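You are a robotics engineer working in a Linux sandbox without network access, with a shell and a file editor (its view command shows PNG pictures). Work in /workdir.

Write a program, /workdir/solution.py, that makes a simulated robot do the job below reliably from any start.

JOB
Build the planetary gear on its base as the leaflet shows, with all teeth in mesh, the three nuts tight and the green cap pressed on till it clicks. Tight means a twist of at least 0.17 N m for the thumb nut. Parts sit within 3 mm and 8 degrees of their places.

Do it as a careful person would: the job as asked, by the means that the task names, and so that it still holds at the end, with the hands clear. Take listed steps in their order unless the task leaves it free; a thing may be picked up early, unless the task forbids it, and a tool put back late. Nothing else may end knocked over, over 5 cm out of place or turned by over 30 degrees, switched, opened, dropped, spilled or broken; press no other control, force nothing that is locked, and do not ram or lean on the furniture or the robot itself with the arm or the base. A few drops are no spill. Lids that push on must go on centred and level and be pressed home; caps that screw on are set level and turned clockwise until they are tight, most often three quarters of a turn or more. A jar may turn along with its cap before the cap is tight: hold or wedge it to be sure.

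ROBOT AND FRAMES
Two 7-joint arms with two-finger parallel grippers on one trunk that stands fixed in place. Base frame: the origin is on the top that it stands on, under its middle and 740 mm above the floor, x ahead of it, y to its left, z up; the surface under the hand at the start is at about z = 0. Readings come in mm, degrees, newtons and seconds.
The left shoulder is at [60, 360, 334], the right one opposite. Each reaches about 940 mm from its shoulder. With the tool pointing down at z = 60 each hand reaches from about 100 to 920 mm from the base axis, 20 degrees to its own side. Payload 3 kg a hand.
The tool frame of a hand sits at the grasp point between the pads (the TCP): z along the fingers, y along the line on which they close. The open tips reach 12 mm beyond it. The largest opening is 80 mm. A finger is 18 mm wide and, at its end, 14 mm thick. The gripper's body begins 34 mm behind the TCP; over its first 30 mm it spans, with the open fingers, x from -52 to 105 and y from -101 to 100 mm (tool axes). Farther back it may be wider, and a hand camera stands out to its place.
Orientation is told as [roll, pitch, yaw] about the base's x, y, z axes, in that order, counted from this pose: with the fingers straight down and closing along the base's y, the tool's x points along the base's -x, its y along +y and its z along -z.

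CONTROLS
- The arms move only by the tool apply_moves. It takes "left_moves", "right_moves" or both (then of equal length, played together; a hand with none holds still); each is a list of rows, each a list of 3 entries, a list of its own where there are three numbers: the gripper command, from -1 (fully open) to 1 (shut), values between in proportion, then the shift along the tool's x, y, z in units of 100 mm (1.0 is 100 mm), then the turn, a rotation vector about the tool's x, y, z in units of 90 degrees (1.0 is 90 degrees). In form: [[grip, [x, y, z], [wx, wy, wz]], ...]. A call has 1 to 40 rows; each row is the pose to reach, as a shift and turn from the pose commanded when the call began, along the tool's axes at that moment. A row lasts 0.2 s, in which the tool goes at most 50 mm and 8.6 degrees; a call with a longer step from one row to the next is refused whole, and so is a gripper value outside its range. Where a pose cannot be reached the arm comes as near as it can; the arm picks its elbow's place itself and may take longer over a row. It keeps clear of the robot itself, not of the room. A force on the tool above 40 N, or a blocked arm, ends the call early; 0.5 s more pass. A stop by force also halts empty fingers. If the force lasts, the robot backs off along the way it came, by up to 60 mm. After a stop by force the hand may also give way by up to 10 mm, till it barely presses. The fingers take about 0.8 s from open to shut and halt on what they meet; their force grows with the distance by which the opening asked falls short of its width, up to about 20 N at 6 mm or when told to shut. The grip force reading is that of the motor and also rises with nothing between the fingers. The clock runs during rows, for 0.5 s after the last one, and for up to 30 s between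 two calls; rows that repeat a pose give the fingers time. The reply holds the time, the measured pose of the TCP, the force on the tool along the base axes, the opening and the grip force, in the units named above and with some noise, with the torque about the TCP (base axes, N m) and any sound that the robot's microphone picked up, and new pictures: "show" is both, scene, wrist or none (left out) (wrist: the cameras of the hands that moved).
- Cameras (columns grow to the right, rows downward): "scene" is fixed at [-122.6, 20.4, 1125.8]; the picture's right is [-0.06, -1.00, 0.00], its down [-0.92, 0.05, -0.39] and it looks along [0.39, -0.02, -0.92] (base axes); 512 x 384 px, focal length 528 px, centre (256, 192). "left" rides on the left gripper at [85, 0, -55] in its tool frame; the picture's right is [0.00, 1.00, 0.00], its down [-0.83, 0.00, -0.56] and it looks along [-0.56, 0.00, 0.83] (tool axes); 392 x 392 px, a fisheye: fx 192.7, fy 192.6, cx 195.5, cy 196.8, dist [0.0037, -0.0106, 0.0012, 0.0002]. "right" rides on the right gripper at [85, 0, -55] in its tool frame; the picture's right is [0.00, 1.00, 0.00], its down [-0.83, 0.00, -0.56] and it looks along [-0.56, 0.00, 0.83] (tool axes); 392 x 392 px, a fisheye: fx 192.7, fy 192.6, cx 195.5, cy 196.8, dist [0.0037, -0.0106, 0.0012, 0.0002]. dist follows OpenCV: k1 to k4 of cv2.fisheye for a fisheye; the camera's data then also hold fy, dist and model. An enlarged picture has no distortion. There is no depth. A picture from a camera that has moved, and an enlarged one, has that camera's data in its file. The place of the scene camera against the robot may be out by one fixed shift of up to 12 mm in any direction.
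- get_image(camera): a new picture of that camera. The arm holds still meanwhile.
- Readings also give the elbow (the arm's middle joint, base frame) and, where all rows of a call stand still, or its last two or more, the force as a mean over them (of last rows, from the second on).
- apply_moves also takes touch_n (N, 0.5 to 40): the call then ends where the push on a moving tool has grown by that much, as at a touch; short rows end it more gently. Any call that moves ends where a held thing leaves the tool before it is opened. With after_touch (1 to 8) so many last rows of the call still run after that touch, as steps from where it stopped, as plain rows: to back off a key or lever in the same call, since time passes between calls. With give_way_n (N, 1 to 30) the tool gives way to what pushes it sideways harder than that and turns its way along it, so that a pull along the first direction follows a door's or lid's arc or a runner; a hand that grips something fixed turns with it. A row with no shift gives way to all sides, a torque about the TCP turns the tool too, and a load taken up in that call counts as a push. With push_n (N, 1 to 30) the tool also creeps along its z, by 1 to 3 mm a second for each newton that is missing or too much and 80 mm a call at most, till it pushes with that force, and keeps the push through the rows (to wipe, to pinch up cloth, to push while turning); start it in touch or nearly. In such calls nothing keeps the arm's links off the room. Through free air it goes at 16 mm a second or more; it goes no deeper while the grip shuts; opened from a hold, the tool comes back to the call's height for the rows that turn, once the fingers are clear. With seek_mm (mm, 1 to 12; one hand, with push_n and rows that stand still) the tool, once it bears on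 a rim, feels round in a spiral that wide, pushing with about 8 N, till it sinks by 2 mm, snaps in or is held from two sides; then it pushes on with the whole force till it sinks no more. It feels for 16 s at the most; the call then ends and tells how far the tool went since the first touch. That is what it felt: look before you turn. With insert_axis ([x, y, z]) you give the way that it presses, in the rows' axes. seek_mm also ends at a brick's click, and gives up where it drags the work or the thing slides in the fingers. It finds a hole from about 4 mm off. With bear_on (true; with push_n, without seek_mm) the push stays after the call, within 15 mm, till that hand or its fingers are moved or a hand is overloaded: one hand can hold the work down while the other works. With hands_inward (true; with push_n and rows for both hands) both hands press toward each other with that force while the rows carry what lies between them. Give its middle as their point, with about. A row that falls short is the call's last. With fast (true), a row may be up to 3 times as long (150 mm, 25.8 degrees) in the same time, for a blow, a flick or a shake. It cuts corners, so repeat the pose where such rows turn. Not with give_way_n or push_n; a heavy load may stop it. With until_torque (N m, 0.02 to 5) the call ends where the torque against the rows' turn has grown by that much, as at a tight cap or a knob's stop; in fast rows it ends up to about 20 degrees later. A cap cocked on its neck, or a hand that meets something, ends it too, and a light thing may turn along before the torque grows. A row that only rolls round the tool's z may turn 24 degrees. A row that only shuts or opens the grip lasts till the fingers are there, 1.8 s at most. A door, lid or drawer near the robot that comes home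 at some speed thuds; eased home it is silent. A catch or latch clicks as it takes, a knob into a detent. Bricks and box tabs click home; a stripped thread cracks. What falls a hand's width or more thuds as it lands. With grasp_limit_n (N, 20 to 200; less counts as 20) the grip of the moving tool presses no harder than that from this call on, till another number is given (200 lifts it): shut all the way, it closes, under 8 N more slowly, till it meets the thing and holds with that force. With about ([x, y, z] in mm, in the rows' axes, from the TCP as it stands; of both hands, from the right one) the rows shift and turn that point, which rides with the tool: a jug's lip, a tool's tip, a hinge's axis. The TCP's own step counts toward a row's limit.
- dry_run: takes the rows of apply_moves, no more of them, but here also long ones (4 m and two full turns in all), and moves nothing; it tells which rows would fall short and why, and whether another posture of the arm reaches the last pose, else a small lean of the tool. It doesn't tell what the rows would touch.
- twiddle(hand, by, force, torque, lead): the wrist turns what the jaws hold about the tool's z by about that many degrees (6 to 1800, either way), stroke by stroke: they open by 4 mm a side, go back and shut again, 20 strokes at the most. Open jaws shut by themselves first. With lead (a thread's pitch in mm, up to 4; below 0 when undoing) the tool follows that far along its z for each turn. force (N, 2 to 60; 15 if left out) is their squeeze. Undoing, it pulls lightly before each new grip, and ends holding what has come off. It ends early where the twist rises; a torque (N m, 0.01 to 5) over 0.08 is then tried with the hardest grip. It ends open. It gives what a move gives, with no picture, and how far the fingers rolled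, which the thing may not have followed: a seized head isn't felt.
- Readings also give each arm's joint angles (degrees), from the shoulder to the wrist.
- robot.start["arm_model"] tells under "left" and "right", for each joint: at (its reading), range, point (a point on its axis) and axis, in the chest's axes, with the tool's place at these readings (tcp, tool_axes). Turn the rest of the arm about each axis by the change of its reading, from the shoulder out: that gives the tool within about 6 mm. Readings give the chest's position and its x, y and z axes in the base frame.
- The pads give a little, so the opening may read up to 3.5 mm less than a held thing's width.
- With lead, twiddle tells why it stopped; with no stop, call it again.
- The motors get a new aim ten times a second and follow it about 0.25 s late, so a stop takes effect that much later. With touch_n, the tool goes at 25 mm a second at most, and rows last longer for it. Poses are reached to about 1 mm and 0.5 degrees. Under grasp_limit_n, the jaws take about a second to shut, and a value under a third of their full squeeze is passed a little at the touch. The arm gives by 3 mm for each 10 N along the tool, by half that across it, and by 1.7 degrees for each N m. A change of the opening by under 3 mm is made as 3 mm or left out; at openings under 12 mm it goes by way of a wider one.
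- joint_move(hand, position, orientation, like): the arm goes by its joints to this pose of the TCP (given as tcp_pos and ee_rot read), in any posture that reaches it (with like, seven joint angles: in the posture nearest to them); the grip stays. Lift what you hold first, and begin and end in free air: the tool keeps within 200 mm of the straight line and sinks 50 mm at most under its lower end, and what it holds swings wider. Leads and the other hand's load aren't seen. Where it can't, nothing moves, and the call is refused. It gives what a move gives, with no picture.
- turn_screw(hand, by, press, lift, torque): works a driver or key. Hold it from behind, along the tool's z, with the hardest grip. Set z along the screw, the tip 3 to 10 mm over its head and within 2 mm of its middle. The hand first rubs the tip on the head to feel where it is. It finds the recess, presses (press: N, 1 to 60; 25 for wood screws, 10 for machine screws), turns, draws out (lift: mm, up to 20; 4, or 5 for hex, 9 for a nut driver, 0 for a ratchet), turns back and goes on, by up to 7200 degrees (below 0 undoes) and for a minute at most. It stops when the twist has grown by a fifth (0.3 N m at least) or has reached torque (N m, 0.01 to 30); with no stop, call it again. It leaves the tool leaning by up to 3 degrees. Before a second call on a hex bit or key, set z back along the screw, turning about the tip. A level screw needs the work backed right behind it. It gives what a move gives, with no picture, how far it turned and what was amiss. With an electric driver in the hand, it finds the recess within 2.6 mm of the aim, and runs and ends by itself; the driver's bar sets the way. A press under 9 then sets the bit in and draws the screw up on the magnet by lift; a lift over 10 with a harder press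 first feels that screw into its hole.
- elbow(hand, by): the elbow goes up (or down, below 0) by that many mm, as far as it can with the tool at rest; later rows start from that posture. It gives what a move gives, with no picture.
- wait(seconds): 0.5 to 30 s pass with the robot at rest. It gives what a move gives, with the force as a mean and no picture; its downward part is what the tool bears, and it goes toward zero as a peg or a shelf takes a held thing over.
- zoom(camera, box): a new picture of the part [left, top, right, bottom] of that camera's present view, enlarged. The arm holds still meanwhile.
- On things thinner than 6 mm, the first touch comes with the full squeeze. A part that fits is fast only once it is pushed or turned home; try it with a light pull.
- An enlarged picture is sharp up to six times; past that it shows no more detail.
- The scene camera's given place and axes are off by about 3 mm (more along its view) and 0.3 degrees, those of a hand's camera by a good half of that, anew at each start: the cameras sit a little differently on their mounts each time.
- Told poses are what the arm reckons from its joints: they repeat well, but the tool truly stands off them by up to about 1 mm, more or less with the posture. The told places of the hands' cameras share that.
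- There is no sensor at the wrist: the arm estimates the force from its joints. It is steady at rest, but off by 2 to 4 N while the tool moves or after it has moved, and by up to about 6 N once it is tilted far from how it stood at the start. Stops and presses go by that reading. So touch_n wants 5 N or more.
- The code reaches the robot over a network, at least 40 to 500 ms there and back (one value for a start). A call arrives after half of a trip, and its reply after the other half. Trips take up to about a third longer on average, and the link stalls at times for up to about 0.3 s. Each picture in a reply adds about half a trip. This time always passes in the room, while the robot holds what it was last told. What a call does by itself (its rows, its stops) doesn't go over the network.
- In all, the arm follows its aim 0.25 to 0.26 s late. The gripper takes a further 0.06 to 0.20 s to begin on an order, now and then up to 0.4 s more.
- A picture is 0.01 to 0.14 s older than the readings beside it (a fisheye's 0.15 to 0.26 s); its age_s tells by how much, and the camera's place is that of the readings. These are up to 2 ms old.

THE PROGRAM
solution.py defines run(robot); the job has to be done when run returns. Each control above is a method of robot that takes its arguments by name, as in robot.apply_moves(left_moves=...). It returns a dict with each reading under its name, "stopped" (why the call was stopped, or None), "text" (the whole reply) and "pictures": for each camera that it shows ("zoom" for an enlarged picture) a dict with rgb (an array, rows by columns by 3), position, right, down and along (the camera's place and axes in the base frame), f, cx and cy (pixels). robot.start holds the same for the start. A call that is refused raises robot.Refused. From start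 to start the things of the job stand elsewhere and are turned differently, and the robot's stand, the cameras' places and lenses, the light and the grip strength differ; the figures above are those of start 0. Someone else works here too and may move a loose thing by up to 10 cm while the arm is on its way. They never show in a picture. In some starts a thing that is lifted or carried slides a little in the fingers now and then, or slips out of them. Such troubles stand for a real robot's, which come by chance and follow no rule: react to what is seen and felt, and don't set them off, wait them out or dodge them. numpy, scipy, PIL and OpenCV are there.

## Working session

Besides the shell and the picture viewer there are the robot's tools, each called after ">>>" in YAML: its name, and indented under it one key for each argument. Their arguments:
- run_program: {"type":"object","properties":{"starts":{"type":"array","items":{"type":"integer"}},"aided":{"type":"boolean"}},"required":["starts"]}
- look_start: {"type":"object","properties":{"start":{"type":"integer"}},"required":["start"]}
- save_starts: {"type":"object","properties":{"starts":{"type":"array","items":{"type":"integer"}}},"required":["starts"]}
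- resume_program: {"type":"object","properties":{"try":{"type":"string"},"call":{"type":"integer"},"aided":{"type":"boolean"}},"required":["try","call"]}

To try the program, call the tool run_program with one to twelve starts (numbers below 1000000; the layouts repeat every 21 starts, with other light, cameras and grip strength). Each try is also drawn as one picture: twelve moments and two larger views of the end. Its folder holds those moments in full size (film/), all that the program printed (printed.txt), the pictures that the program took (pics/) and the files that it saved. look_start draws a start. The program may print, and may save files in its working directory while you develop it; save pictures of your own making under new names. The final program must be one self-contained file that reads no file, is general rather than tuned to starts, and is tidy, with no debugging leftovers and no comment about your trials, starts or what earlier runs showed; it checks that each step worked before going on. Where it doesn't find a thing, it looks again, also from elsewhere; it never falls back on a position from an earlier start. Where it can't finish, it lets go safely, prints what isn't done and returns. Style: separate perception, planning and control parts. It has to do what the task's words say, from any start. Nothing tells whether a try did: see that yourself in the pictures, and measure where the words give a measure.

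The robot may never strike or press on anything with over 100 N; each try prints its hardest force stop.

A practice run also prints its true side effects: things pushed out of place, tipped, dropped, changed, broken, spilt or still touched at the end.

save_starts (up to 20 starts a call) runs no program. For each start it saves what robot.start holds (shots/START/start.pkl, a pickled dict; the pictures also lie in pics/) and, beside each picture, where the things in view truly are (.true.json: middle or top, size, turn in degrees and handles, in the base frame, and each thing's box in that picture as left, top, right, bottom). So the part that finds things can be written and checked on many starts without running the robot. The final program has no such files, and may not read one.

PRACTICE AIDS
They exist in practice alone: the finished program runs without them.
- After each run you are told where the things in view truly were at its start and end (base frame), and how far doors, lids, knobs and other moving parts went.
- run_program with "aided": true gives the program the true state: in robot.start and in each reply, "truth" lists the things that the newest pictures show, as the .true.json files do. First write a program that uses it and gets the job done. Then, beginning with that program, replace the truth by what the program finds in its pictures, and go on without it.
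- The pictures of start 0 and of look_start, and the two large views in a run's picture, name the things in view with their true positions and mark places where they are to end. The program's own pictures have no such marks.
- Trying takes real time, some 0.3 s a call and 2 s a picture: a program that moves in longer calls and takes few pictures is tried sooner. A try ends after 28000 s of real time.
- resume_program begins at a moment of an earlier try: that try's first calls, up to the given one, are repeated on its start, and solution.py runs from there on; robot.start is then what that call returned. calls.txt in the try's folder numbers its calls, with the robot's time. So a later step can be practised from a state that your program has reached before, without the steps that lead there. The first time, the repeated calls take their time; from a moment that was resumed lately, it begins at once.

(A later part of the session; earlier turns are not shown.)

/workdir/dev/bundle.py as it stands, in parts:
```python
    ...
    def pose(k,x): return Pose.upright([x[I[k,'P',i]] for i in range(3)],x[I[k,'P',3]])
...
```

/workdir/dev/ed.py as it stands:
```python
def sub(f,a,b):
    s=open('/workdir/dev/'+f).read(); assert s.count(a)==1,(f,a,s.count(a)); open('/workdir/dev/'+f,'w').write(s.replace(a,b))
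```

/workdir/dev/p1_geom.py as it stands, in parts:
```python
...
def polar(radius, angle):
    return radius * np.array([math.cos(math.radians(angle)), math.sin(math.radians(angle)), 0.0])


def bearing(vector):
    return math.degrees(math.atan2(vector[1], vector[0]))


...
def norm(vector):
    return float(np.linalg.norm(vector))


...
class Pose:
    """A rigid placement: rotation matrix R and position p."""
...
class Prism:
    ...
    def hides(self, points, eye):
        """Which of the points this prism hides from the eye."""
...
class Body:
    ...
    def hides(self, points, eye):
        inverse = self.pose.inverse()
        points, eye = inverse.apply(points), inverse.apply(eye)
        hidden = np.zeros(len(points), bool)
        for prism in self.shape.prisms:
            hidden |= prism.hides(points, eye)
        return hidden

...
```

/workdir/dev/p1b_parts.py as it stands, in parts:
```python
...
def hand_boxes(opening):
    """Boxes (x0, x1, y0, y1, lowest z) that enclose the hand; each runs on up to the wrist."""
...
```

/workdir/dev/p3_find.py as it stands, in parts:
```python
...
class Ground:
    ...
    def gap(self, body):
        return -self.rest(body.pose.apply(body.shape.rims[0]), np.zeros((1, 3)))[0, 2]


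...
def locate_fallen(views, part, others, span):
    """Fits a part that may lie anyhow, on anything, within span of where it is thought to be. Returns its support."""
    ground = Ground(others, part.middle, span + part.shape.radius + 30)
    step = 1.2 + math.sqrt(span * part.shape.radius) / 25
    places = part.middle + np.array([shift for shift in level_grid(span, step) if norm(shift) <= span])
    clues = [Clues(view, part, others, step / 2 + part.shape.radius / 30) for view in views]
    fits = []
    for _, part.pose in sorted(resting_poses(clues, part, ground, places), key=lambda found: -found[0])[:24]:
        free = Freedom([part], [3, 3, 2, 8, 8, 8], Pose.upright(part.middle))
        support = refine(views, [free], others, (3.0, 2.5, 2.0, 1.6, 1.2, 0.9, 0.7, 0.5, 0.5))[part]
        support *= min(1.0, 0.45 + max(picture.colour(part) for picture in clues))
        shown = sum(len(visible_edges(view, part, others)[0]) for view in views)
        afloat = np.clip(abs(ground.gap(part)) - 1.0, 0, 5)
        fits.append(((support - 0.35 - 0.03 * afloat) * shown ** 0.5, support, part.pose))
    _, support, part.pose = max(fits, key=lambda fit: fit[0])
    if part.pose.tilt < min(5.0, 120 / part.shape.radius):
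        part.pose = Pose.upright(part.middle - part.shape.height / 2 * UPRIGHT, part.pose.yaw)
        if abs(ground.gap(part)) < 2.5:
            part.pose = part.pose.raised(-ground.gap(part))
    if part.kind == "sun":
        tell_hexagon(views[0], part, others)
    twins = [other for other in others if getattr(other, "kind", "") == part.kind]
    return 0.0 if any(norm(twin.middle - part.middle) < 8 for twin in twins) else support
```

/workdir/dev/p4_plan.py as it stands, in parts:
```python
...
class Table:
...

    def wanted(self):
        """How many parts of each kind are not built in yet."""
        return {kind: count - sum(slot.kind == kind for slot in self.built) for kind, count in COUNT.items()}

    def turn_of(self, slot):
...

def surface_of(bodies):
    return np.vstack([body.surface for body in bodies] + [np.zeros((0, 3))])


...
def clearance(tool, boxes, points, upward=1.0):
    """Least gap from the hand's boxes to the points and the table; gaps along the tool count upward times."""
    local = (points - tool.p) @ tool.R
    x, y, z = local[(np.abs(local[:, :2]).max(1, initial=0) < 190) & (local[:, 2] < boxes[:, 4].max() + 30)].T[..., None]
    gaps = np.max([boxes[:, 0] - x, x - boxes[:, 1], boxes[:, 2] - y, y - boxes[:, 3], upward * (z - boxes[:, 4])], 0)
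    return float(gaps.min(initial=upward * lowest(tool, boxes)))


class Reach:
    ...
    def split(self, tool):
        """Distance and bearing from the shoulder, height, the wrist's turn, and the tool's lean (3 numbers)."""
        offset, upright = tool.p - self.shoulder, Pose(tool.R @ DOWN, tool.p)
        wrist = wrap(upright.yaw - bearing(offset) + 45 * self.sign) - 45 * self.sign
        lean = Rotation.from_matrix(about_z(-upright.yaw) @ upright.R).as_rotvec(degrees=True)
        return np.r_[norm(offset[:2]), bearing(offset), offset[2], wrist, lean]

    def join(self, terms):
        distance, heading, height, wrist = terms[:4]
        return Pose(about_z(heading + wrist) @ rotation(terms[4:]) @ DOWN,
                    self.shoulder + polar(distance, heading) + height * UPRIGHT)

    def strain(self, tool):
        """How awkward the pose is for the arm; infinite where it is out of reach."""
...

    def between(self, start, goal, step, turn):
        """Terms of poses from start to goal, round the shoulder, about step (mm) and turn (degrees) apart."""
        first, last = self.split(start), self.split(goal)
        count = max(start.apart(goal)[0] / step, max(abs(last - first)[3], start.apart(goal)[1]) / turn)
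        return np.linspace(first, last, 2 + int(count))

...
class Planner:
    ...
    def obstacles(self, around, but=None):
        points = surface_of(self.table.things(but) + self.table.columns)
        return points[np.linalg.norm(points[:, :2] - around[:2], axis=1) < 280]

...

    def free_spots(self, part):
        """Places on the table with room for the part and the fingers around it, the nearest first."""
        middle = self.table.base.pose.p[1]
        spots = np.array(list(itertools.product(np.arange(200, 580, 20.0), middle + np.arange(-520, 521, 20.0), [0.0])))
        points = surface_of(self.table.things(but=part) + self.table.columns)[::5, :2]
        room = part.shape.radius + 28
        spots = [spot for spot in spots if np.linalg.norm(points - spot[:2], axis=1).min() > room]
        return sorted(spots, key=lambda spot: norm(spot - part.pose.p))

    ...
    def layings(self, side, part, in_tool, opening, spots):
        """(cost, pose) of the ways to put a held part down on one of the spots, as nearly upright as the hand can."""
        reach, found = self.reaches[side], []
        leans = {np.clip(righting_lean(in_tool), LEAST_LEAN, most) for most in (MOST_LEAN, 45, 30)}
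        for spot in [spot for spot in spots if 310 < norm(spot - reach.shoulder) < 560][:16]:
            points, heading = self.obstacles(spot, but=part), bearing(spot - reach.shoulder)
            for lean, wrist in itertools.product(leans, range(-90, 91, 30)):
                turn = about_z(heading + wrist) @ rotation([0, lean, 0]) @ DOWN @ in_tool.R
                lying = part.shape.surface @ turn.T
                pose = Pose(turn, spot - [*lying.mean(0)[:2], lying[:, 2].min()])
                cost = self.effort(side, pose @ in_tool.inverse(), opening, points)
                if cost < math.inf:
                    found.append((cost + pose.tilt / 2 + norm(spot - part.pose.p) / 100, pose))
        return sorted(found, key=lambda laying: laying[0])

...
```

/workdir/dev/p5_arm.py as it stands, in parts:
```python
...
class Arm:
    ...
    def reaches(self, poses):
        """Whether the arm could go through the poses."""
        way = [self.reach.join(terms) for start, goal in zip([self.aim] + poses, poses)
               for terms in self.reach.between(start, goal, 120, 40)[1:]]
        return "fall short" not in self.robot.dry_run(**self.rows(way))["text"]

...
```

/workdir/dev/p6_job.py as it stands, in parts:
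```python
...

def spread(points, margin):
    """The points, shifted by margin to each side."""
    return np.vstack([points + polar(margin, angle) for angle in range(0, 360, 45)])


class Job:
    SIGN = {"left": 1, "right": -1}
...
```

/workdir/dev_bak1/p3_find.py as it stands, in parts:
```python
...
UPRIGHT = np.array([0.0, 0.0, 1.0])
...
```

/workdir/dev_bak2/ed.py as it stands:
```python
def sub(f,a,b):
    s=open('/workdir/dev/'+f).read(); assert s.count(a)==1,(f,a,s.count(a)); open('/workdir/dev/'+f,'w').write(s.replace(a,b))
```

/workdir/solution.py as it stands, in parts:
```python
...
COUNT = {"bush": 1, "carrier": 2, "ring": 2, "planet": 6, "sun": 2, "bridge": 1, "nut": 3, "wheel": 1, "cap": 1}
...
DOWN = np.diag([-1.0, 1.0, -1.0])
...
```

```bash
cd /workdir/dev; cat dbg.py; cat /tmp/x5.py; cat /tmp/mk_x4.py; cat env.py render.py; cat /tmp/h2.py; cat /tmp/h2a.txt /tmp/h2b.txt
```

```text
# ---- development wrapper ----
import pickle as _pk, traceback as _tb, time as _time
np.set_printoptions(precision=2, suppress=True, linewidth=170)
_LOG = open('log.txt', 'w', buffering=1)
_S = {'n': 0, 't': 0.0, 'k': 0, 'job': None}
def _log(*a): print(f"[{_S['n']} {_S['t']:.0f}]", *a, file=_LOG)
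_print = print
def print(*a, **k):
    if 'file' in k: return _print(*a, **k)
    _print(f"[{_S['n']} {_S['t']:.0f}]", *a); _print('PRINT', *a, file=_LOG)
class _Proxy:
    def __init__(s, r): s._r = r; s.start = r.start; s.Refused = r.Refused
    def __getattr__(s, name):
        f = getattr(s._r, name)
        def call(**kw):
            _S['n'] += 1
            r = f(**kw)
            if r.get('time'): _S['t'] = r['time']
            side = kw.get('hand') or ('left' if 'left_moves' in kw else 'right' if 'right_moves' in kw else None)
            o = {k: v for k, v in kw.items() if not k.endswith('_moves')}
            if name == 'dry_run':
                if 'fall short' in r['text']: _log('  dry', side, r['text'][:260].replace('\n', ' '))
            elif side:
                extra = [l for l in r['text'].split('\n') if not l.startswith(('left_', 'right_', 'time', 'chest', 'left joints', 'right joints', 'stopped'))]
                _log(' ', name[:5], side[0], len(kw.get(side + '_moves', [])), o or '', r[side + '_tcp_pos'], r[side + '_ee_rot'], 'F', r[side + '_ft_force'], 'T', r[side + '_torque'], 'o', r[side + '_opening'], 'q', [round(q) for q in r[side + '_joint angles']], (r['stopped'] or '')[:70 if 'touch_n' in kw else 200], ' | '.join(extra)[:400])
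            else: _log(' ', name, o)
            return r
        return call
def _P(p): return (p.R.copy(), p.p.copy())
def _pose_text(p): return f"{p.p} yaw {p.yaw:.1f} tilt {p.tilt:.1f}"
def _kind(b): return getattr(b, 'kind', None)
def _shot(name, view, before, bodies, others):
    _S['k'] += 1
    tag = f"L{_S['n']:04d}_{name}"
    pic = dict(rgb=view.rgb, f=view.focal[0], fy=view.focal[1], cx=view.centre[0] + .5, cy=view.centre[1] + .5, dist=view.distortion, model='fisheye' if view.distortion is not None else None)
    _pk.dump(dict(pic=pic, pose=_P(view.pose), before=before, after=[(b.kind, _P(b.pose)) for b in bodies], fingers=_S.get('fingers')), open(tag + '.pkl', 'wb'))
    k = 2
    im = cv2.resize((255 * (view.rgb / 255.) ** .75).astype(np.uint8), None, fx=k, fy=k, interpolation=cv2.INTER_CUBIC)
    for i, b in enumerate(bodies):
        for x, y in view.project(b.pose.apply(visible_edges(view, b, list(bodies) + list(others))[0])):
            cv2.circle(im, (int(((x + .5) * k - .5) * 8), int(((y + .5) * k - .5) * 8)), 7, ((0, 255, 0), (255, 0, 255), (0, 255, 255))[i % 3], -1, cv2.LINE_AA, 3)
    cv2.putText(im, tag, (5, 22), 0, .7, (255, 255, 255), 2)
    cv2.imwrite(tag + '.jpg', im[..., ::-1], [cv2.IMWRITE_JPEG_QUALITY, 88])
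def _wrap(cls, name):
    def deco(g):
        f = getattr(cls, name)
        setattr(cls, name, lambda *a, **k: g(f, *a, **k))
    return deco
@_wrap(Camera, 'look')
def _(f, self, *a, **k):
    view = f(self, *a, **k); _S['view'] = view; arm = _S['job'].arms[self.side]
    _S['fingers'] = (_P(arm.tool), arm.opening)
    return view
@_wrap(Job, 'overhead')
def _(f, self, arm):
    r = f(self, arm); _shot('survey', _S['view'], [], [], []); return r
@_wrap(Job, 'survey')
def _(f, self):
    f(self); t = self.table
    _log('SURVEY base', _pose_text(t.base.pose), 'leaflet', t.leaflet and t.leaflet.pose.p, [(p.kind, p.pose.p[:2].round().tolist(), round(p.pose.yaw)) for p in t.loose])
_ll = locate_loose
def locate_loose(view, part, others, *a, **k):
    before = [(b.kind, _P(b.pose)) for b in [part] + [o for o in others if _kind(o)]]; old = part.pose
    r = _ll(view, part, others, *a, **k)
    _log('SIGHT', part.kind, f'support {r:.2f}', _pose_text(part.pose), 'moved', part.pose.p - old.p)
    _shot('sight_' + part.kind, view, before, [part], others); return r
_lh = locate_held
def locate_held(view, part, tool, others):
    old = tool.inverse() @ part.pose; _S['heldbefore'] = (part.kind, _P(part.pose))
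    r = _lh(view, part, tool, others); d = tool.inverse() @ part.pose
    _log('   HELD', part.kind, f'{r[0]:.2f}', 'SLID' if r[1] else '', 'shift', d.p - old.p, 'turn', Rotation.from_matrix(d.R @ old.R.T).as_rotvec(degrees=True))
    _S['heldpart'] = part
    return r
_lg = locate_gear
def locate_gear(view, base, built, others, *a, **k):
    t = _S['job'].table; bodies = [base] + list(built); old = {b: b.pose for b in bodies}; t0 = _time.process_time()
    support = _lg(view, base, built, others, *a, **k); part = _S.pop('heldpart', None)
    _log('GEAR', f'cpu {_time.process_time() - t0:.1f} base {support[base]:.2f}', base.pose.p, f'yaw {base.pose.yaw:.2f} tilt {base.pose.tilt:.2f}', 'moved', base.pose.p - old[base].p)
    text = []
    for slot, p in t.built.items():
        if support[p] > 0:
            loc = (base.pose.inverse() @ p.pose).p - slot.pose.p
            text.append(f"{slot.name.replace('planet ', 'p')} {support[p]:.2f} ({loc[0]:.1f},{loc[1]:.1f}) {t.turn_of(slot):.1f}")
    if text: _log('      ', ' | '.join(text))
    before = [(b.kind, _P(old[b])) for b in bodies] + ([_S['heldbefore']] if part else [])
    _shot(('held_' + part.kind) if part else 'check', view, before, bodies + ([part] if part else []), others)
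    return support
@_wrap(Job, 'choose')
def _(f, self, *a, **k):
    p = f(self, *a, **k)
    if p:
        R = self.arms[p.side].reach
        _log('PLAN', p.slot.name if p.slot else 'relay ' + p.part.kind, p.side, f'cost {p.cost:.1f} lean {p.grip.lean}', p.grasp.p, R.split(p.grasp)[:4].round(), '->', p.release.p, R.split(p.release)[:4].round())
    else: _log('PLAN none')
    return p
@_wrap(Job, 'lower')
def _(f, self, arm, seat, *a, **k):
    _log('SEAT', seat.p, Rotation.from_matrix(seat.R @ DOWN).as_euler('xyz', degrees=True))
    r = f(self, arm, seat, *a, **k); _log('LOWER short', np.round(r, 2), 'off', arm.tool.p - seat.p); return r
def _dump(job):
    t = job.table
    held = job.held and (job.held[0].side, t.loose.index(job.held[1]), (_P(job.held[2].pose), job.held[2].width, job.held[2].lean), _P(job.held[3]))
    _pk.dump(dict(n=_S['n'], arms={s: dict(aim=_P(a.aim), tool=_P(a.tool), grip=a.grip, opening=a.opening, model=a.model, joints=a.joints, mount=_P(a.camera.mount), sample=dict(a.camera.sample), shoulder=a.reach.shoulder) for s, a in job.arms.items()},
                  base=_P(t.base.pose), leaflet=t.leaflet and _P(t.leaflet.pose), loose=[(p.kind, _P(p.pose)) for p in t.loose], built={s.name: _P(p.pose) for s, p in t.built.items()}, parked=job.parked, stands={'a': _P(job.stand)}, held=held),
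             open(f"S{_S['n']:04d}.pkl", 'wb'))
@_wrap(Job, 'fill')
def _(f, self, slots):
    _dump(self); _log('=== FILL', [s.name for s in slots])
    if STOP_AT and slots[0].name.startswith(STOP_AT): raise SystemExit
    f(self, slots)
def _restore(robot, path):
    d = _pk.load(open(path, 'rb')); job = Job.__new__(Job); job.arms = {}; _S['n'] = d['n']
    for s, a in d['arms'].items():
        arm = job.arms[s] = Arm.__new__(Arm); cam = arm.camera = Camera.__new__(Camera)
        arm.robot = cam.robot = robot; arm.side = cam.side = s
        arm.aim, arm.tool, arm.grip, arm.opening, arm.reach = Pose(*a['aim']), Pose(*a['tool']), a['grip'], a['opening'], Reach(a['shoulder'])
        cam.mount, cam.sample = Pose(*a['mount']), a['sample']
        arm.model = a.get('model') or _pk.load(open('/workdir/shots/9/start.pkl', 'rb'))['arm_model'][s]; arm.joints = robot.start[s + '_joint angles']; arm.heard = ''
    _A = Arm; globals()['Arm'] = lambda r, s: job.arms[s]
    job.__init__(robot); globals()['Arm'] = _A
    t = job.table; t.base = Part('base', Pose(*d['base'])); t.leaflet = Body(LEAFLET, Pose(*d['leaflet']))
    t.loose = [Part(k, Pose(*p)) for k, p in d['loose']]
    names = {s.name: s for step in job.steps for s in step}
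    t.built = {names[n]: Part(names[n].kind, Pose(*p)) for n, p in d['built'].items()}
    job.parked, job.stand = d['parked'], Pose(*list(d['stands'].values())[0]); job.stand.p[2] = 2.0
    return job
@_wrap(Job, '__init__')
def _(f, self, robot):
    _S['job'] = self; f(self, robot)
    _log('MOUNT', {s: a.camera.mount.p for s, a in self.arms.items()})
_run = run
def run(robot):
    robot = _Proxy(robot)
    try:
        if RESUME:
            job = _restore(robot, RESUME)
            if 'experiment' in globals(): experiment(job, robot)
            else: job.build(); job.withdraw()
        else: _run(robot)
    except SystemExit: print('stopped for practice')
    except Exception: print(_tb.format_exc())

import os as _os
LAUNCH=_time.time()
def _two_views(job,arm,spot,tag):
    arm.grip=-1.0
    if arm.aim.p[2]<170: job.go(arm,arm.aim.raised(170-arm.aim.p[2]))
    for wrist in (-50,40):
        off=spot-arm.reach.shoulder
        job.go(arm,arm.reach.join([np.clip(norm(off[:2]),330,560),bearing(off),190,wrist-30*arm.reach.sign,0,0,0]))
        _shot(tag,arm.look(),[],[],[])
@_wrap(Job,'fill')
def _(f,self,slots):
    _log('WALL',round((_time.time()-LAUNCH)/60,1),'cpu',round(_time.process_time())); f(self,slots)
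@_wrap(Job,'recover')
def _(f,self):
    if self.held and not self.held[0].holds(self.held[2].width):
        arm,part=self.held[:2]; self.held=None
        _log('NATURAL DROP',part.kind,'tool',arm.tool.p,'picked at',part.pose.p)
        _two_views(self,arm,arm.tool.p*[1,1,0],'drop_'+part.kind)
    f(self)
import pickle,time,sys
drop={}
for s in map(int,sys.argv[1:]):
    d=pickle.load(open(f'/workdir/shots/{s}/start.pkl','rb')); drop[s]=(list(d['left_tcp_pos']),list(d['right_tcp_pos']))
open('/tmp/x4.py','w').write(f'''
LAUNCH={time.time()}; DROP={drop!r}
'''+r'''
import os as _os
def _wall(): return (_time.time()-LAUNCH)/60
_log('WALL start', round(_wall(),1), _os.getcwd(), _os.getpid(), _os.cpu_count())
if abs(_wall())>180: STOP_AT='planet 1'; LAUNCH=_time.time()
_ga=_Proxy.__getattr__
def _ga2(s,name):
    call=_ga(s,name)
    def timed(**kw):
        if _wall()>90: raise SystemExit
        r=call(**kw)
        if r.get('truth'): _S['truth']=r['truth']
        return r
    return timed
_Proxy.__getattr__=_ga2
@_wrap(Job,'fill')
def _(f,self,slots):
    _log('WALL',round(_wall(),1),'cpu',round(_time.process_time())); f(self,slots)
def _things():
    t=_S.get('truth') or []
    return t['things'] if isinstance(t,dict) else t
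def _two_views(job,arm,spot,tag):
    """close views of a spot from two sides"""
    arm.grip=-1.0
    if arm.aim.p[2]<170: job.go(arm,arm.aim.raised(170-arm.aim.p[2]))
    seen={}
    for wrist in (-50,40):
        off=spot-arm.reach.shoulder
        pose=arm.reach.join([np.clip(norm(off[:2]),330,560),bearing(off),190,wrist-30*arm.reach.sign,0,0,0])
        job.go(arm,pose)
        view=arm.look(); _shot(tag,view,[],[],[])
        for t in _things(): seen[t['name'],tuple(t['centre'])]=t
    return list(seen.values())
@_wrap(Job,'recover')
def _(f,self):
    if self.held and not self.held[0].holds(self.held[2].width):
        arm,part=self.held[:2]; self.held=None
        _log('NATURAL DROP',part.kind,'tool',arm.tool.p,'picked at',part.pose.p)
        for t in _two_views(self,arm,arm.tool.p*[1,1,0],'drop_'+part.kind): _log('   TRUTH',t['name'],t['centre'],t['size'],t['yaw'],t['tilt'])
    f(self)
NAMES={'bush':'bush','planet':'planet gear','sun':'sun','nut':'nut','cap':'cap','wheel':'wheel','carrier':'carrier','bridge':'bridge','ring':'ring'}
def _drops(robot,seed):
    job=Job(robot); rng=np.random.default_rng(seed); job.survey(); table=job.table
    job.inspect(job.use("left" if table.base.pose.p[1] > -30 else "right"))
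    table.goal=lambda slot: table.base.pose@slot.pose
    slots={s.name:s for step in job.steps for s in step}
    for name in ['planet 1a','nut a','sun 1','bush','cap','planet 2a','nut b','sun 2','wheel','planet 1b','nut c','planet 2b','carrier 1','planet 1c','planet 2c','bridge','carrier 2','ring 1']:
        try:
            plan=job.fetch([slots[name]]); arm,part,grip,in_tool=job.held; origin=part.pose
            over=(plan.goal@in_tool.inverse()).raised(plan.slot.entry+21 if plan.slot else 30)
            boxes=np.vstack([hand_boxes(arm.opening),load_box(part,arm.aim)])
            poses,start=[],arm.aim
            for leg in arm.reach.route(arm.aim,over,boxes,surface_of(table.things(but=part))):
                poses+=paced([start]+leg,44.0,7.8); start=leg[-1]
            k=int(rng.integers(2,max(3,len(poses)-6))); poses=(poses+[start]*3)[:min(k+4,40)]
            while arm.aim.apart(poses[-1])[1]>160: poses=poses[:-1]
            k=min(k,len(poses)-2)
            rows=arm.rows(poses); arm.grip=1-grip.opening(15)/40
            for row in rows[arm.side+'_moves'][k:]: row[0]=arm.grip
            arm.read(robot.apply_moves(**rows)); arm.aim=arm.tool; job.held=None
            at=(poses[k]@in_tool).p
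            _log('DROP',name,'from',origin.p,'released at',at,'speed',np.round((poses[k+1].p-poses[k].p)*5))
            things=_two_views(job,arm,at*[1,1,0],'drop_'+part.kind)
            known=[p.pose.p[:2] for p in table.loose if p is not part]
            new=[t for t in things if NAMES[part.kind] in t['name'] and min(norm(np.array(t['centre'][:2])-q) for q in known)>(14 if part.shape.radius>40 else 6)]
            for t in new: _log('   LANDED',t['name'],t['centre'],t['size'],t['yaw'],t['tilt'],'away',round(norm(np.array(t['centre'][:2])-at[:2])))
            _pk.dump(dict(name=name,at=at,things=things,new=new,base=_P(table.base.pose),leaflet=_P(table.leaflet.pose),loose=[(p.kind,p.shape is not None and [k for k,v in SHAPES.items() if v is p.shape][0],_P(p.pose)) for p in table.loose if p is not part]),open(f"D{_S['n']:04d}.pkl",'wb'))
            part.pose=Pose.upright([*new[0]['centre'][:2],max(0,new[0]['centre'][2]+new[0]['size'][2]/2-part.shape.height)] if new else at*[1,1,0],0); part.kind='dropped'
        except Trouble as e:
            print('trouble',name,e)
            if job.held: job.held[0].open_to(80); job.held=None
            job.put_away()
    job.withdraw(); job.survey()
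_run2=_run
def _run(robot):
    if _wall()>15: _log('late'); raise SystemExit
    for s,(l,r) in DROP.items():
        if norm(np.subtract(l,robot.start['left_tcp_pos']))<1 and norm(np.subtract(r,robot.start['right_tcp_pos']))<1:
            _log('DROP EXPERIMENT',s); return _drops(robot,s)
    _run2(robot); _log('WALL end',round(_wall(),1))
''')
print(drop)
import os,pickle,glob,time,sys
for f in sorted(glob.glob('/workdir/dev/p[0-9]*.py')): exec(compile(open(f).read(),f,'exec'))
from PIL import Image
def sheet(ims,cols,name='m1'):
    h=max(i.shape[0] for i in ims); w=max(i.shape[1] for i in ims)
    rows=-(-len(ims)//cols); S=np.zeros((rows*h,cols*w,3),np.uint8)
    for k,i in enumerate(ims): S[k//cols*h:k//cols*h+i.shape[0],k%cols*w:k%cols*w+i.shape[1]]=i if i.ndim==3 else i[...,None]
    Image.fromarray(S).save(f'/workdir/pics/{name}.png')
def campose(p):
    M=np.array([p['right'],p['down'],p['along']]).T; u,_,v=np.linalg.svd(M); return Pose(u@v,p['position'])
def overlay(v,items,k=2,gamma=.7):
    im=cv2.resize((255*(v.rgb/255.)**gamma).astype(np.uint8),None,fx=k,fy=k,interpolation=cv2.INTER_CUBIC)
    for px,col in items:
        for x,y in px: cv2.circle(im,(int(((x+.5)*k-.5)*8),int(((y+.5)*k-.5)*8)),6,col,-1,cv2.LINE_AA,3)
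    return im
def draw(v,bodies,others=(),k=1,cols=((0,255,0),(255,0,255),(0,255,255))):
    return overlay(v,[(v.project(b.pose.apply(visible_edges(v,b,list(bodies)+list(others))[0])),cols[i%len(cols)]) for i,b in enumerate(bodies)],k)
np.set_printoptions(precision=2,suppress=True,linewidth=150)
SH={'left':np.array([60,360,334.]),'right':np.array([60,-360,334.])}
def load_state(path):
    d=pickle.load(open(path,'rb')); T=Table(SH.values()); steps=leaflet_steps()
    T.base=Part('base',Pose(*d['base'])); T.leaflet=Body(LEAFLET,Pose(*d['leaflet'])); T.loose=[Part(k,Pose(*p)) for k,p in d['loose']]
    names={s.name:s for st in steps for s in st}
    T.built={names[n]:Part(names[n].kind,Pose(*p)) for n,p in d['built'].items()}
    return T,Planner(T,{k:Reach(v) for k,v in SH.items()}),names,steps
# synthetic pictures for offline tests
COL={'base':(105,95,95),'bush':(205,125,65),'carrier':(200,195,190),'ring':(85,115,170),'planet':(190,145,45),'sun':(175,50,50),'bridge':(220,115,50),'nut':(165,125,40),'wheel':(225,215,205),'cap':(50,130,70)}
_C={}
def cloud(shape,d):
    if (shape,d) in _C: return _C[shape,d]
    P=[];N=[]
    for pr in shape.prisms:
        if not pr.seen: continue
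        s=np.arange(-pr.reach,pr.reach,d); g=np.stack(np.meshgrid(s,s),-1).reshape(-1,2)+pr.middle; g=g[pr.covers(g)]
        for z,n in((pr.z1,1),(pr.z0,-1)): P.append(np.c_[g,np.full(len(g),z)]); N.append(np.tile([0,0,n],(len(g),1)))
        zs=np.arange(pr.z0,pr.z1,d)
        for loop in pr.loops:
            for a,b in zip(loop,np.roll(loop,-1,0)):
                l=np.linspace(a,b,max(1,math.ceil(norm(b-a)/d)),endpoint=False); n=np.array([(b-a)[1],-(b-a)[0],0])/norm(b-a)
                P.append(np.c_[np.tile(l,(len(zs),1)),np.repeat(zs,len(l))]); N.append(np.tile(n,(len(l)*len(zs),1)))
    _C[shape,d]=(np.vstack(P).astype(np.float32),np.vstack(N).astype(np.float32)); return _C[shape,d]
def render(eye,target,half,bodies,rng):
    z=(target-eye)/norm(target-eye); x=np.cross(z,[0.3,0.2,1.]); x/=norm(x); R=np.array([x,np.cross(z,x),z]).T
    f=196*norm(target-eye)/half; W=392
    pic=dict(rgb=np.zeros((W,W,3),np.uint8),f=f,cx=196,cy=196); v=View(pic,Pose(R,eye))
    im=np.tile(np.float32([165,152,138]),(W*W,1)); zb=np.full(W*W,1e9,np.float32); light=np.array([.3,.25,.92])
    d=0.25 if half>45 else 0.15
    for b in bodies:
        if not hasattr(b,'kind') or norm((b.pose.p-target)[:2])>half*1.8+b.shape.radius: continue
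        P,N=cloud(b.shape,d if b.kind!='base' else 0.2); P=b.pose.apply(P); N=N@b.pose.R.T
        k=(((eye-P)*N).sum(1)>0)&(np.abs(P[:,:2]-target[:2]).max(1)<half*1.7+30); P,N=P[k],N[k]
        px=np.round(v.project(P)).astype(int); k=((px>=0)&(px<W)).all(1); P,N,px=P[k],N[k],px[k]
        dep=np.linalg.norm(P-eye,axis=1); idx=px[:,1]*W+px[:,0]; o=np.argsort(-dep); idx,dep,N=idx[o],dep[o],N[o]
        k=dep<zb[idx]; idx,dep,N=idx[k],dep[k],N[k]
        im[idx]=np.outer(0.6+0.45*np.clip(N@light,0,1),COL[b.kind]); zb[idx]=dep
    im=cv2.medianBlur(im.reshape(W,W,3),3); im=cv2.GaussianBlur(im,(0,0),0.9)+rng.normal(0,2.5,(W,W,3))
    pic['rgb']=np.clip(im,0,255).astype(np.uint8)
    return View(pic,Pose(rotation(rng.normal(0,.1,3))@R,eye+rng.normal(0,.3,3)))
exec(open('/workdir/dev/env.py').read()); exec(open('/workdir/dev/render.py').read())
rng=np.random.default_rng(int(sys.argv[1])); ims=[]
S=sorted(glob.glob('/workdir/runs/016_start13/S*.pkl'))
cases=[('bush',0,[0,20,90]),('carrier',1,[0,15,30]),('planet',4,[0,35,141,180]),('sun',6,[25,127]),('planet',10,[20,180]),('nut',15,[0,90,180,180]),('wheel',18,[53,90,180]),('cap',19,[52,90,180]),('ring',2,[12]),('bridge',14,[15])]
for kind,k,tilts in cases[int(sys.argv[2])::2]:
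  for tilt in tilts:
    T,P,names,steps=load_state(S[k]); part=next(p for p in T.loose if p.kind==kind); others=T.things(but=part)
    at=T.base.pose.p*[1,1,0]+polar(rng.uniform(20,130),rng.uniform(0,360))
    R=rotation(polar(tilt,rng.uniform(0,360)))@about_z(rng.uniform(0,360)); part.pose=Pose(R,at+[0,0,50])
    g=Ground(others,at,120); part.pose=part.pose.raised(-g.gap(part)); true=Part(kind,part.pose)
    part.pose=Pose.upright(true.middle*[1,1,0]+polar(rng.uniform(0,55),rng.uniform(0,360)))
    away=bearing(at-T.base.pose.p); t0=time.time(); out=[]
    for span in (70,6):
        c=part.middle; eyes=[c*[1,1,0]+polar(85,away+a)+[0,0,205] for a in(-50,50)]
        views=[render(e,c,span+part.shape.radius+10,others+[true],rng) for e in eyes]
        t1=time.time(); s=locate_fallen(views,part,[b for b in others if norm((b.pose.p-c)[:2])<250],span)
        ang=math.degrees(math.acos(np.clip(part.pose.R[:,2]@true.pose.R[:,2],-1,1)))
        out.append(f'sup {s:.2f} err {norm(part.middle-true.middle):5.1f} axis {ang:5.1f} {time.time()-t1:3.0f}s')
        if span==70: ims.append(draw(views[0],[part],others,k=1))
    print(kind,tilt,f'z {true.middle[2]:.0f} r {norm((true.middle-T.base.pose.p)[:2]):.0f}',' | '.join(out),flush=True)
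sheet(ims,5,'m'+str(2+int(sys.argv[2])))
bush 0 z 18 r 76 sup 0.65 err   0.2 axis   0.0   6s | sup 0.69 err   0.6 axis   0.0   1s
bush 20 z 21 r 96 sup 0.50 err   3.8 axis  19.1   5s | sup 0.86 err   1.0 axis   2.7   1s
bush 90 z 28 r 84 sup 0.79 err   0.7 axis   0.4   6s | sup 0.75 err   1.5 axis   3.6   1s
planet 0 z 23 r 88 sup 0.88 err   7.7 axis 178.9  16s | sup 0.99 err   8.4 axis 179.5   3s
planet 35 z 57 r 74 sup 0.52 err   1.0 axis   1.2  16s | sup 0.72 err   1.1 axis   0.2   3s
planet 141 z 47 r 52 sup 0.67 err   0.2 axis   0.9  17s | sup 0.86 err   1.2 axis   0.6   3s
planet 180 z 15 r 127 sup 0.94 err   1.3 axis   0.6  16s | sup 0.98 err   0.5 axis   0.6   3s
planet 20 z 24 r 108 sup 0.60 err   1.3 axis   1.6  16s | sup 0.73 err   0.3 axis   0.6   3s
planet 180 z 64 r 42 sup 0.58 err   1.4 axis   0.6  16s | sup 0.95 err   0.5 axis   0.2   3s
wheel 53 z 19 r 133 sup 0.66 err   1.3 axis   1.9   8s | sup 0.70 err   0.6 axis   1.4   2s
wheel 90 z 98 r 28 sup 0.66 err   0.5 axis   1.0   9s | sup 0.81 err   0.7 axis   1.1   2s
wheel 180 z 93 r 23 sup 0.80 err   0.2 axis   0.8   8s | sup 0.64 err   0.8 axis   1.1   2s
carrier 0 z 25 r 76 sup 0.60 err   1.1 axis   3.1  33s | sup 0.76 err   0.5 axis   0.0   7s
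carrier 15 z 32 r 97 sup 0.67 err   0.4 axis   1.4  32s | sup 0.81 err   0.9 axis   0.2   7s
carrier 30 z 40 r 83 sup 0.70 err   0.2 axis   0.7  33s | sup 0.62 err   1.6 axis   1.5   7s
sun 25 z 33 r 84 sup 0.77 err   1.1 axis   0.7  17s | sup 0.86 err   0.7 axis   0.3   3s
sun 127 z 53 r 72 sup 0.60 err   1.5 axis   1.0  16s | sup 0.90 err   0.9 axis   0.6   3s
nut 0 z 66 r 47 sup 0.63 err   0.3 axis   0.0  10s | sup 0.85 err   0.9 axis   0.0   2s
nut 90 z 12 r 133 sup 0.69 err   1.4 axis   1.9  10s | sup 0.77 err   0.3 axis   1.1   2s
```

```bash
cd /workdir/dev; cat > /tmp/e1.py <<'EOF'
from ed import sub
sub('p3_find.py','''        afloat = np.clip(abs(ground.gap(part)) - 1.0, 0, 5)
        fits.append(((support - 0.35 - 0.03 * afloat) * shown ** 0.5, support, part.pose))''',
'''        unlikely = np.interp(ground.gap(part), [-8.0, -1.5, 1.0, 6.0], [0.45, 0.0, 0.0, 0.15])
        fits.append(((support - 0.35 - unlikely) * shown ** 0.5, support, part.pose))''')
sub('p4_plan.py','''    def wanted(self):
        """How many parts of each kind are not built in yet."""
        return {kind: count - sum(slot.kind == kind for slot in self.built) for kind, count in COUNT.items()}
''','''    def near(self, place, but=None):
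        """The things that may hide, or bear, a part at that place."""
        return [body for body in self.things(but) if body is not self.leaflet
                and norm((body.pose.p - place)[:2]) < 170 + body.shape.radius]

    def missing(self):
        """How many parts of each kind are neither built in nor known to lie about."""
        known = [part.kind for part in [*self.loose, *self.built.values()]]
        return {kind: count - known.count(kind) for kind, count in COUNT.items()}
''')
sub('p4_plan.py','''        for spot in [spot for spot in spots if 310 < norm(spot - reach.shoulder) < 560][:16]:
''','''        for spot in [spot for spot in spots if reach.likes(spot)][:16]:
''')
sub('p4_plan.py','''    def between(self, start, goal, step, turn):''','''    def likes(self, place):
        """Whether the place lies well within the arm's reach."""
        offset = place - self.shoulder
        return 310 < norm(offset[:2]) < 560 and self.sign * bearing(offset) > -65

    def between(self, start, goal, step, turn):''')
sub('p4_plan.py','''    def free_spots(self, part):''','''    def viewpoints(self, side, mount, place):
        """(cost, pose) of the tool's poses from which a camera on that mount looks down at the place, the best first."""
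        reach, found = self.reaches[side], []
        points, things = self.obstacles(place), self.table.near(place)
        probes = spread(place + 12 * UPRIGHT, 15)
        distance, heading = reach.split(Pose(DOWN, place))[:2]
        for back, wrist in itertools.product((0, 50, 100), range(-150, 151, 15)):
            tool = reach.join([np.clip(distance - back, 320, 620), heading, 160 + back / 2, wrist, 0, 0, 0])
            eye = (tool @ mount).p
            if reach.strain(tool) < math.inf and clearance(tool, hand_boxes(80), points) > 15:
                hidden = np.mean(np.any([body.hides(probes, eye) for body in things] + [probes[:, 2] < 0], axis=0))
                found.append((reach.strain(tool) + 5 * hidden + back / 25 + norm((eye - place)[:2]) / 60, tool))
        return sorted(found, key=lambda viewpoint: viewpoint[0])

    def free_spots(self, part):''')
sub('p4_plan.py','''def surface_of(bodies):''','''def spread(points, margin):
    """The points, shifted by margin to each side."""
    return np.vstack([points + polar(margin, angle) for angle in range(0, 360, 45)])


def surface_of(bodies):''')
EOF
python3 /tmp/e1.py; grep -n "SIGHT" /workdir/runs/017*/log.txt | awk '{print $1,$4,$6}' | sort -k3 | head -12; grep -n "left the\|leaves\|slip" /workdir/runs/01[67]*/log.txt | cut -c1-420 | head
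```

```text
/workdir/runs/017_start25/log.txt:73:[62 carrier 0.26
/workdir/runs/017_start25/log.txt:88:[73 carrier 0.26
/workdir/runs/017_start25/log.txt:118:[97 carrier 0.27
/workdir/runs/017_start25/log.txt:103:[85 carrier 0.31
/workdir/runs/017_start29/log.txt:681:[564 nut 0.51
/workdir/runs/017_start29/log.txt:275:[221 ring 0.78
/workdir/runs/017_start29/log.txt:290:[236 ring 0.78
/workdir/runs/017_start31/log.txt:281:[224 ring 0.80
/workdir/runs/017_start39/log.txt:283:[230 ring 0.80
/workdir/runs/017_start39/log.txt:74:[59 ring 0.80
/workdir/runs/017_start29/log.txt:76:[61 ring 0.81
/workdir/runs/017_start39/log.txt:716:[597 wheel 0.82
/workdir/runs/017_start25/log.txt:54:[47 76]   apply l 15  [307.3, -64.4, 129.3] [0.0, -0.1, -61.4] F [-0.9, -0.6, -0.3] T [0.01, -0.13, 0.07] o 0.0 q [46, 11, 14, 139, -5, 30, 2] stopped in row 9 (left hand): the held thing left the tool; the commanded pose is now the measured one 
/workdir/runs/017_start25/log.txt:55:PRINT Trouble: the left arm was stopped: stopped in row 9 (left hand): the held thing left the tool; the commanded pose is now the measured one.
/workdir/runs/017_start29/log.txt:593:PRINT Trouble: the nut slipped out of the fingers.
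/workdir/runs/017_start29/log.txt:720:PRINT Trouble: the nut slipped out of the fingers.Traceback (most recent call last):
  File "/tmp/e1.py", line 1, in <module>
    from ed import sub
ModuleNotFoundError: No module named 'ed'
```

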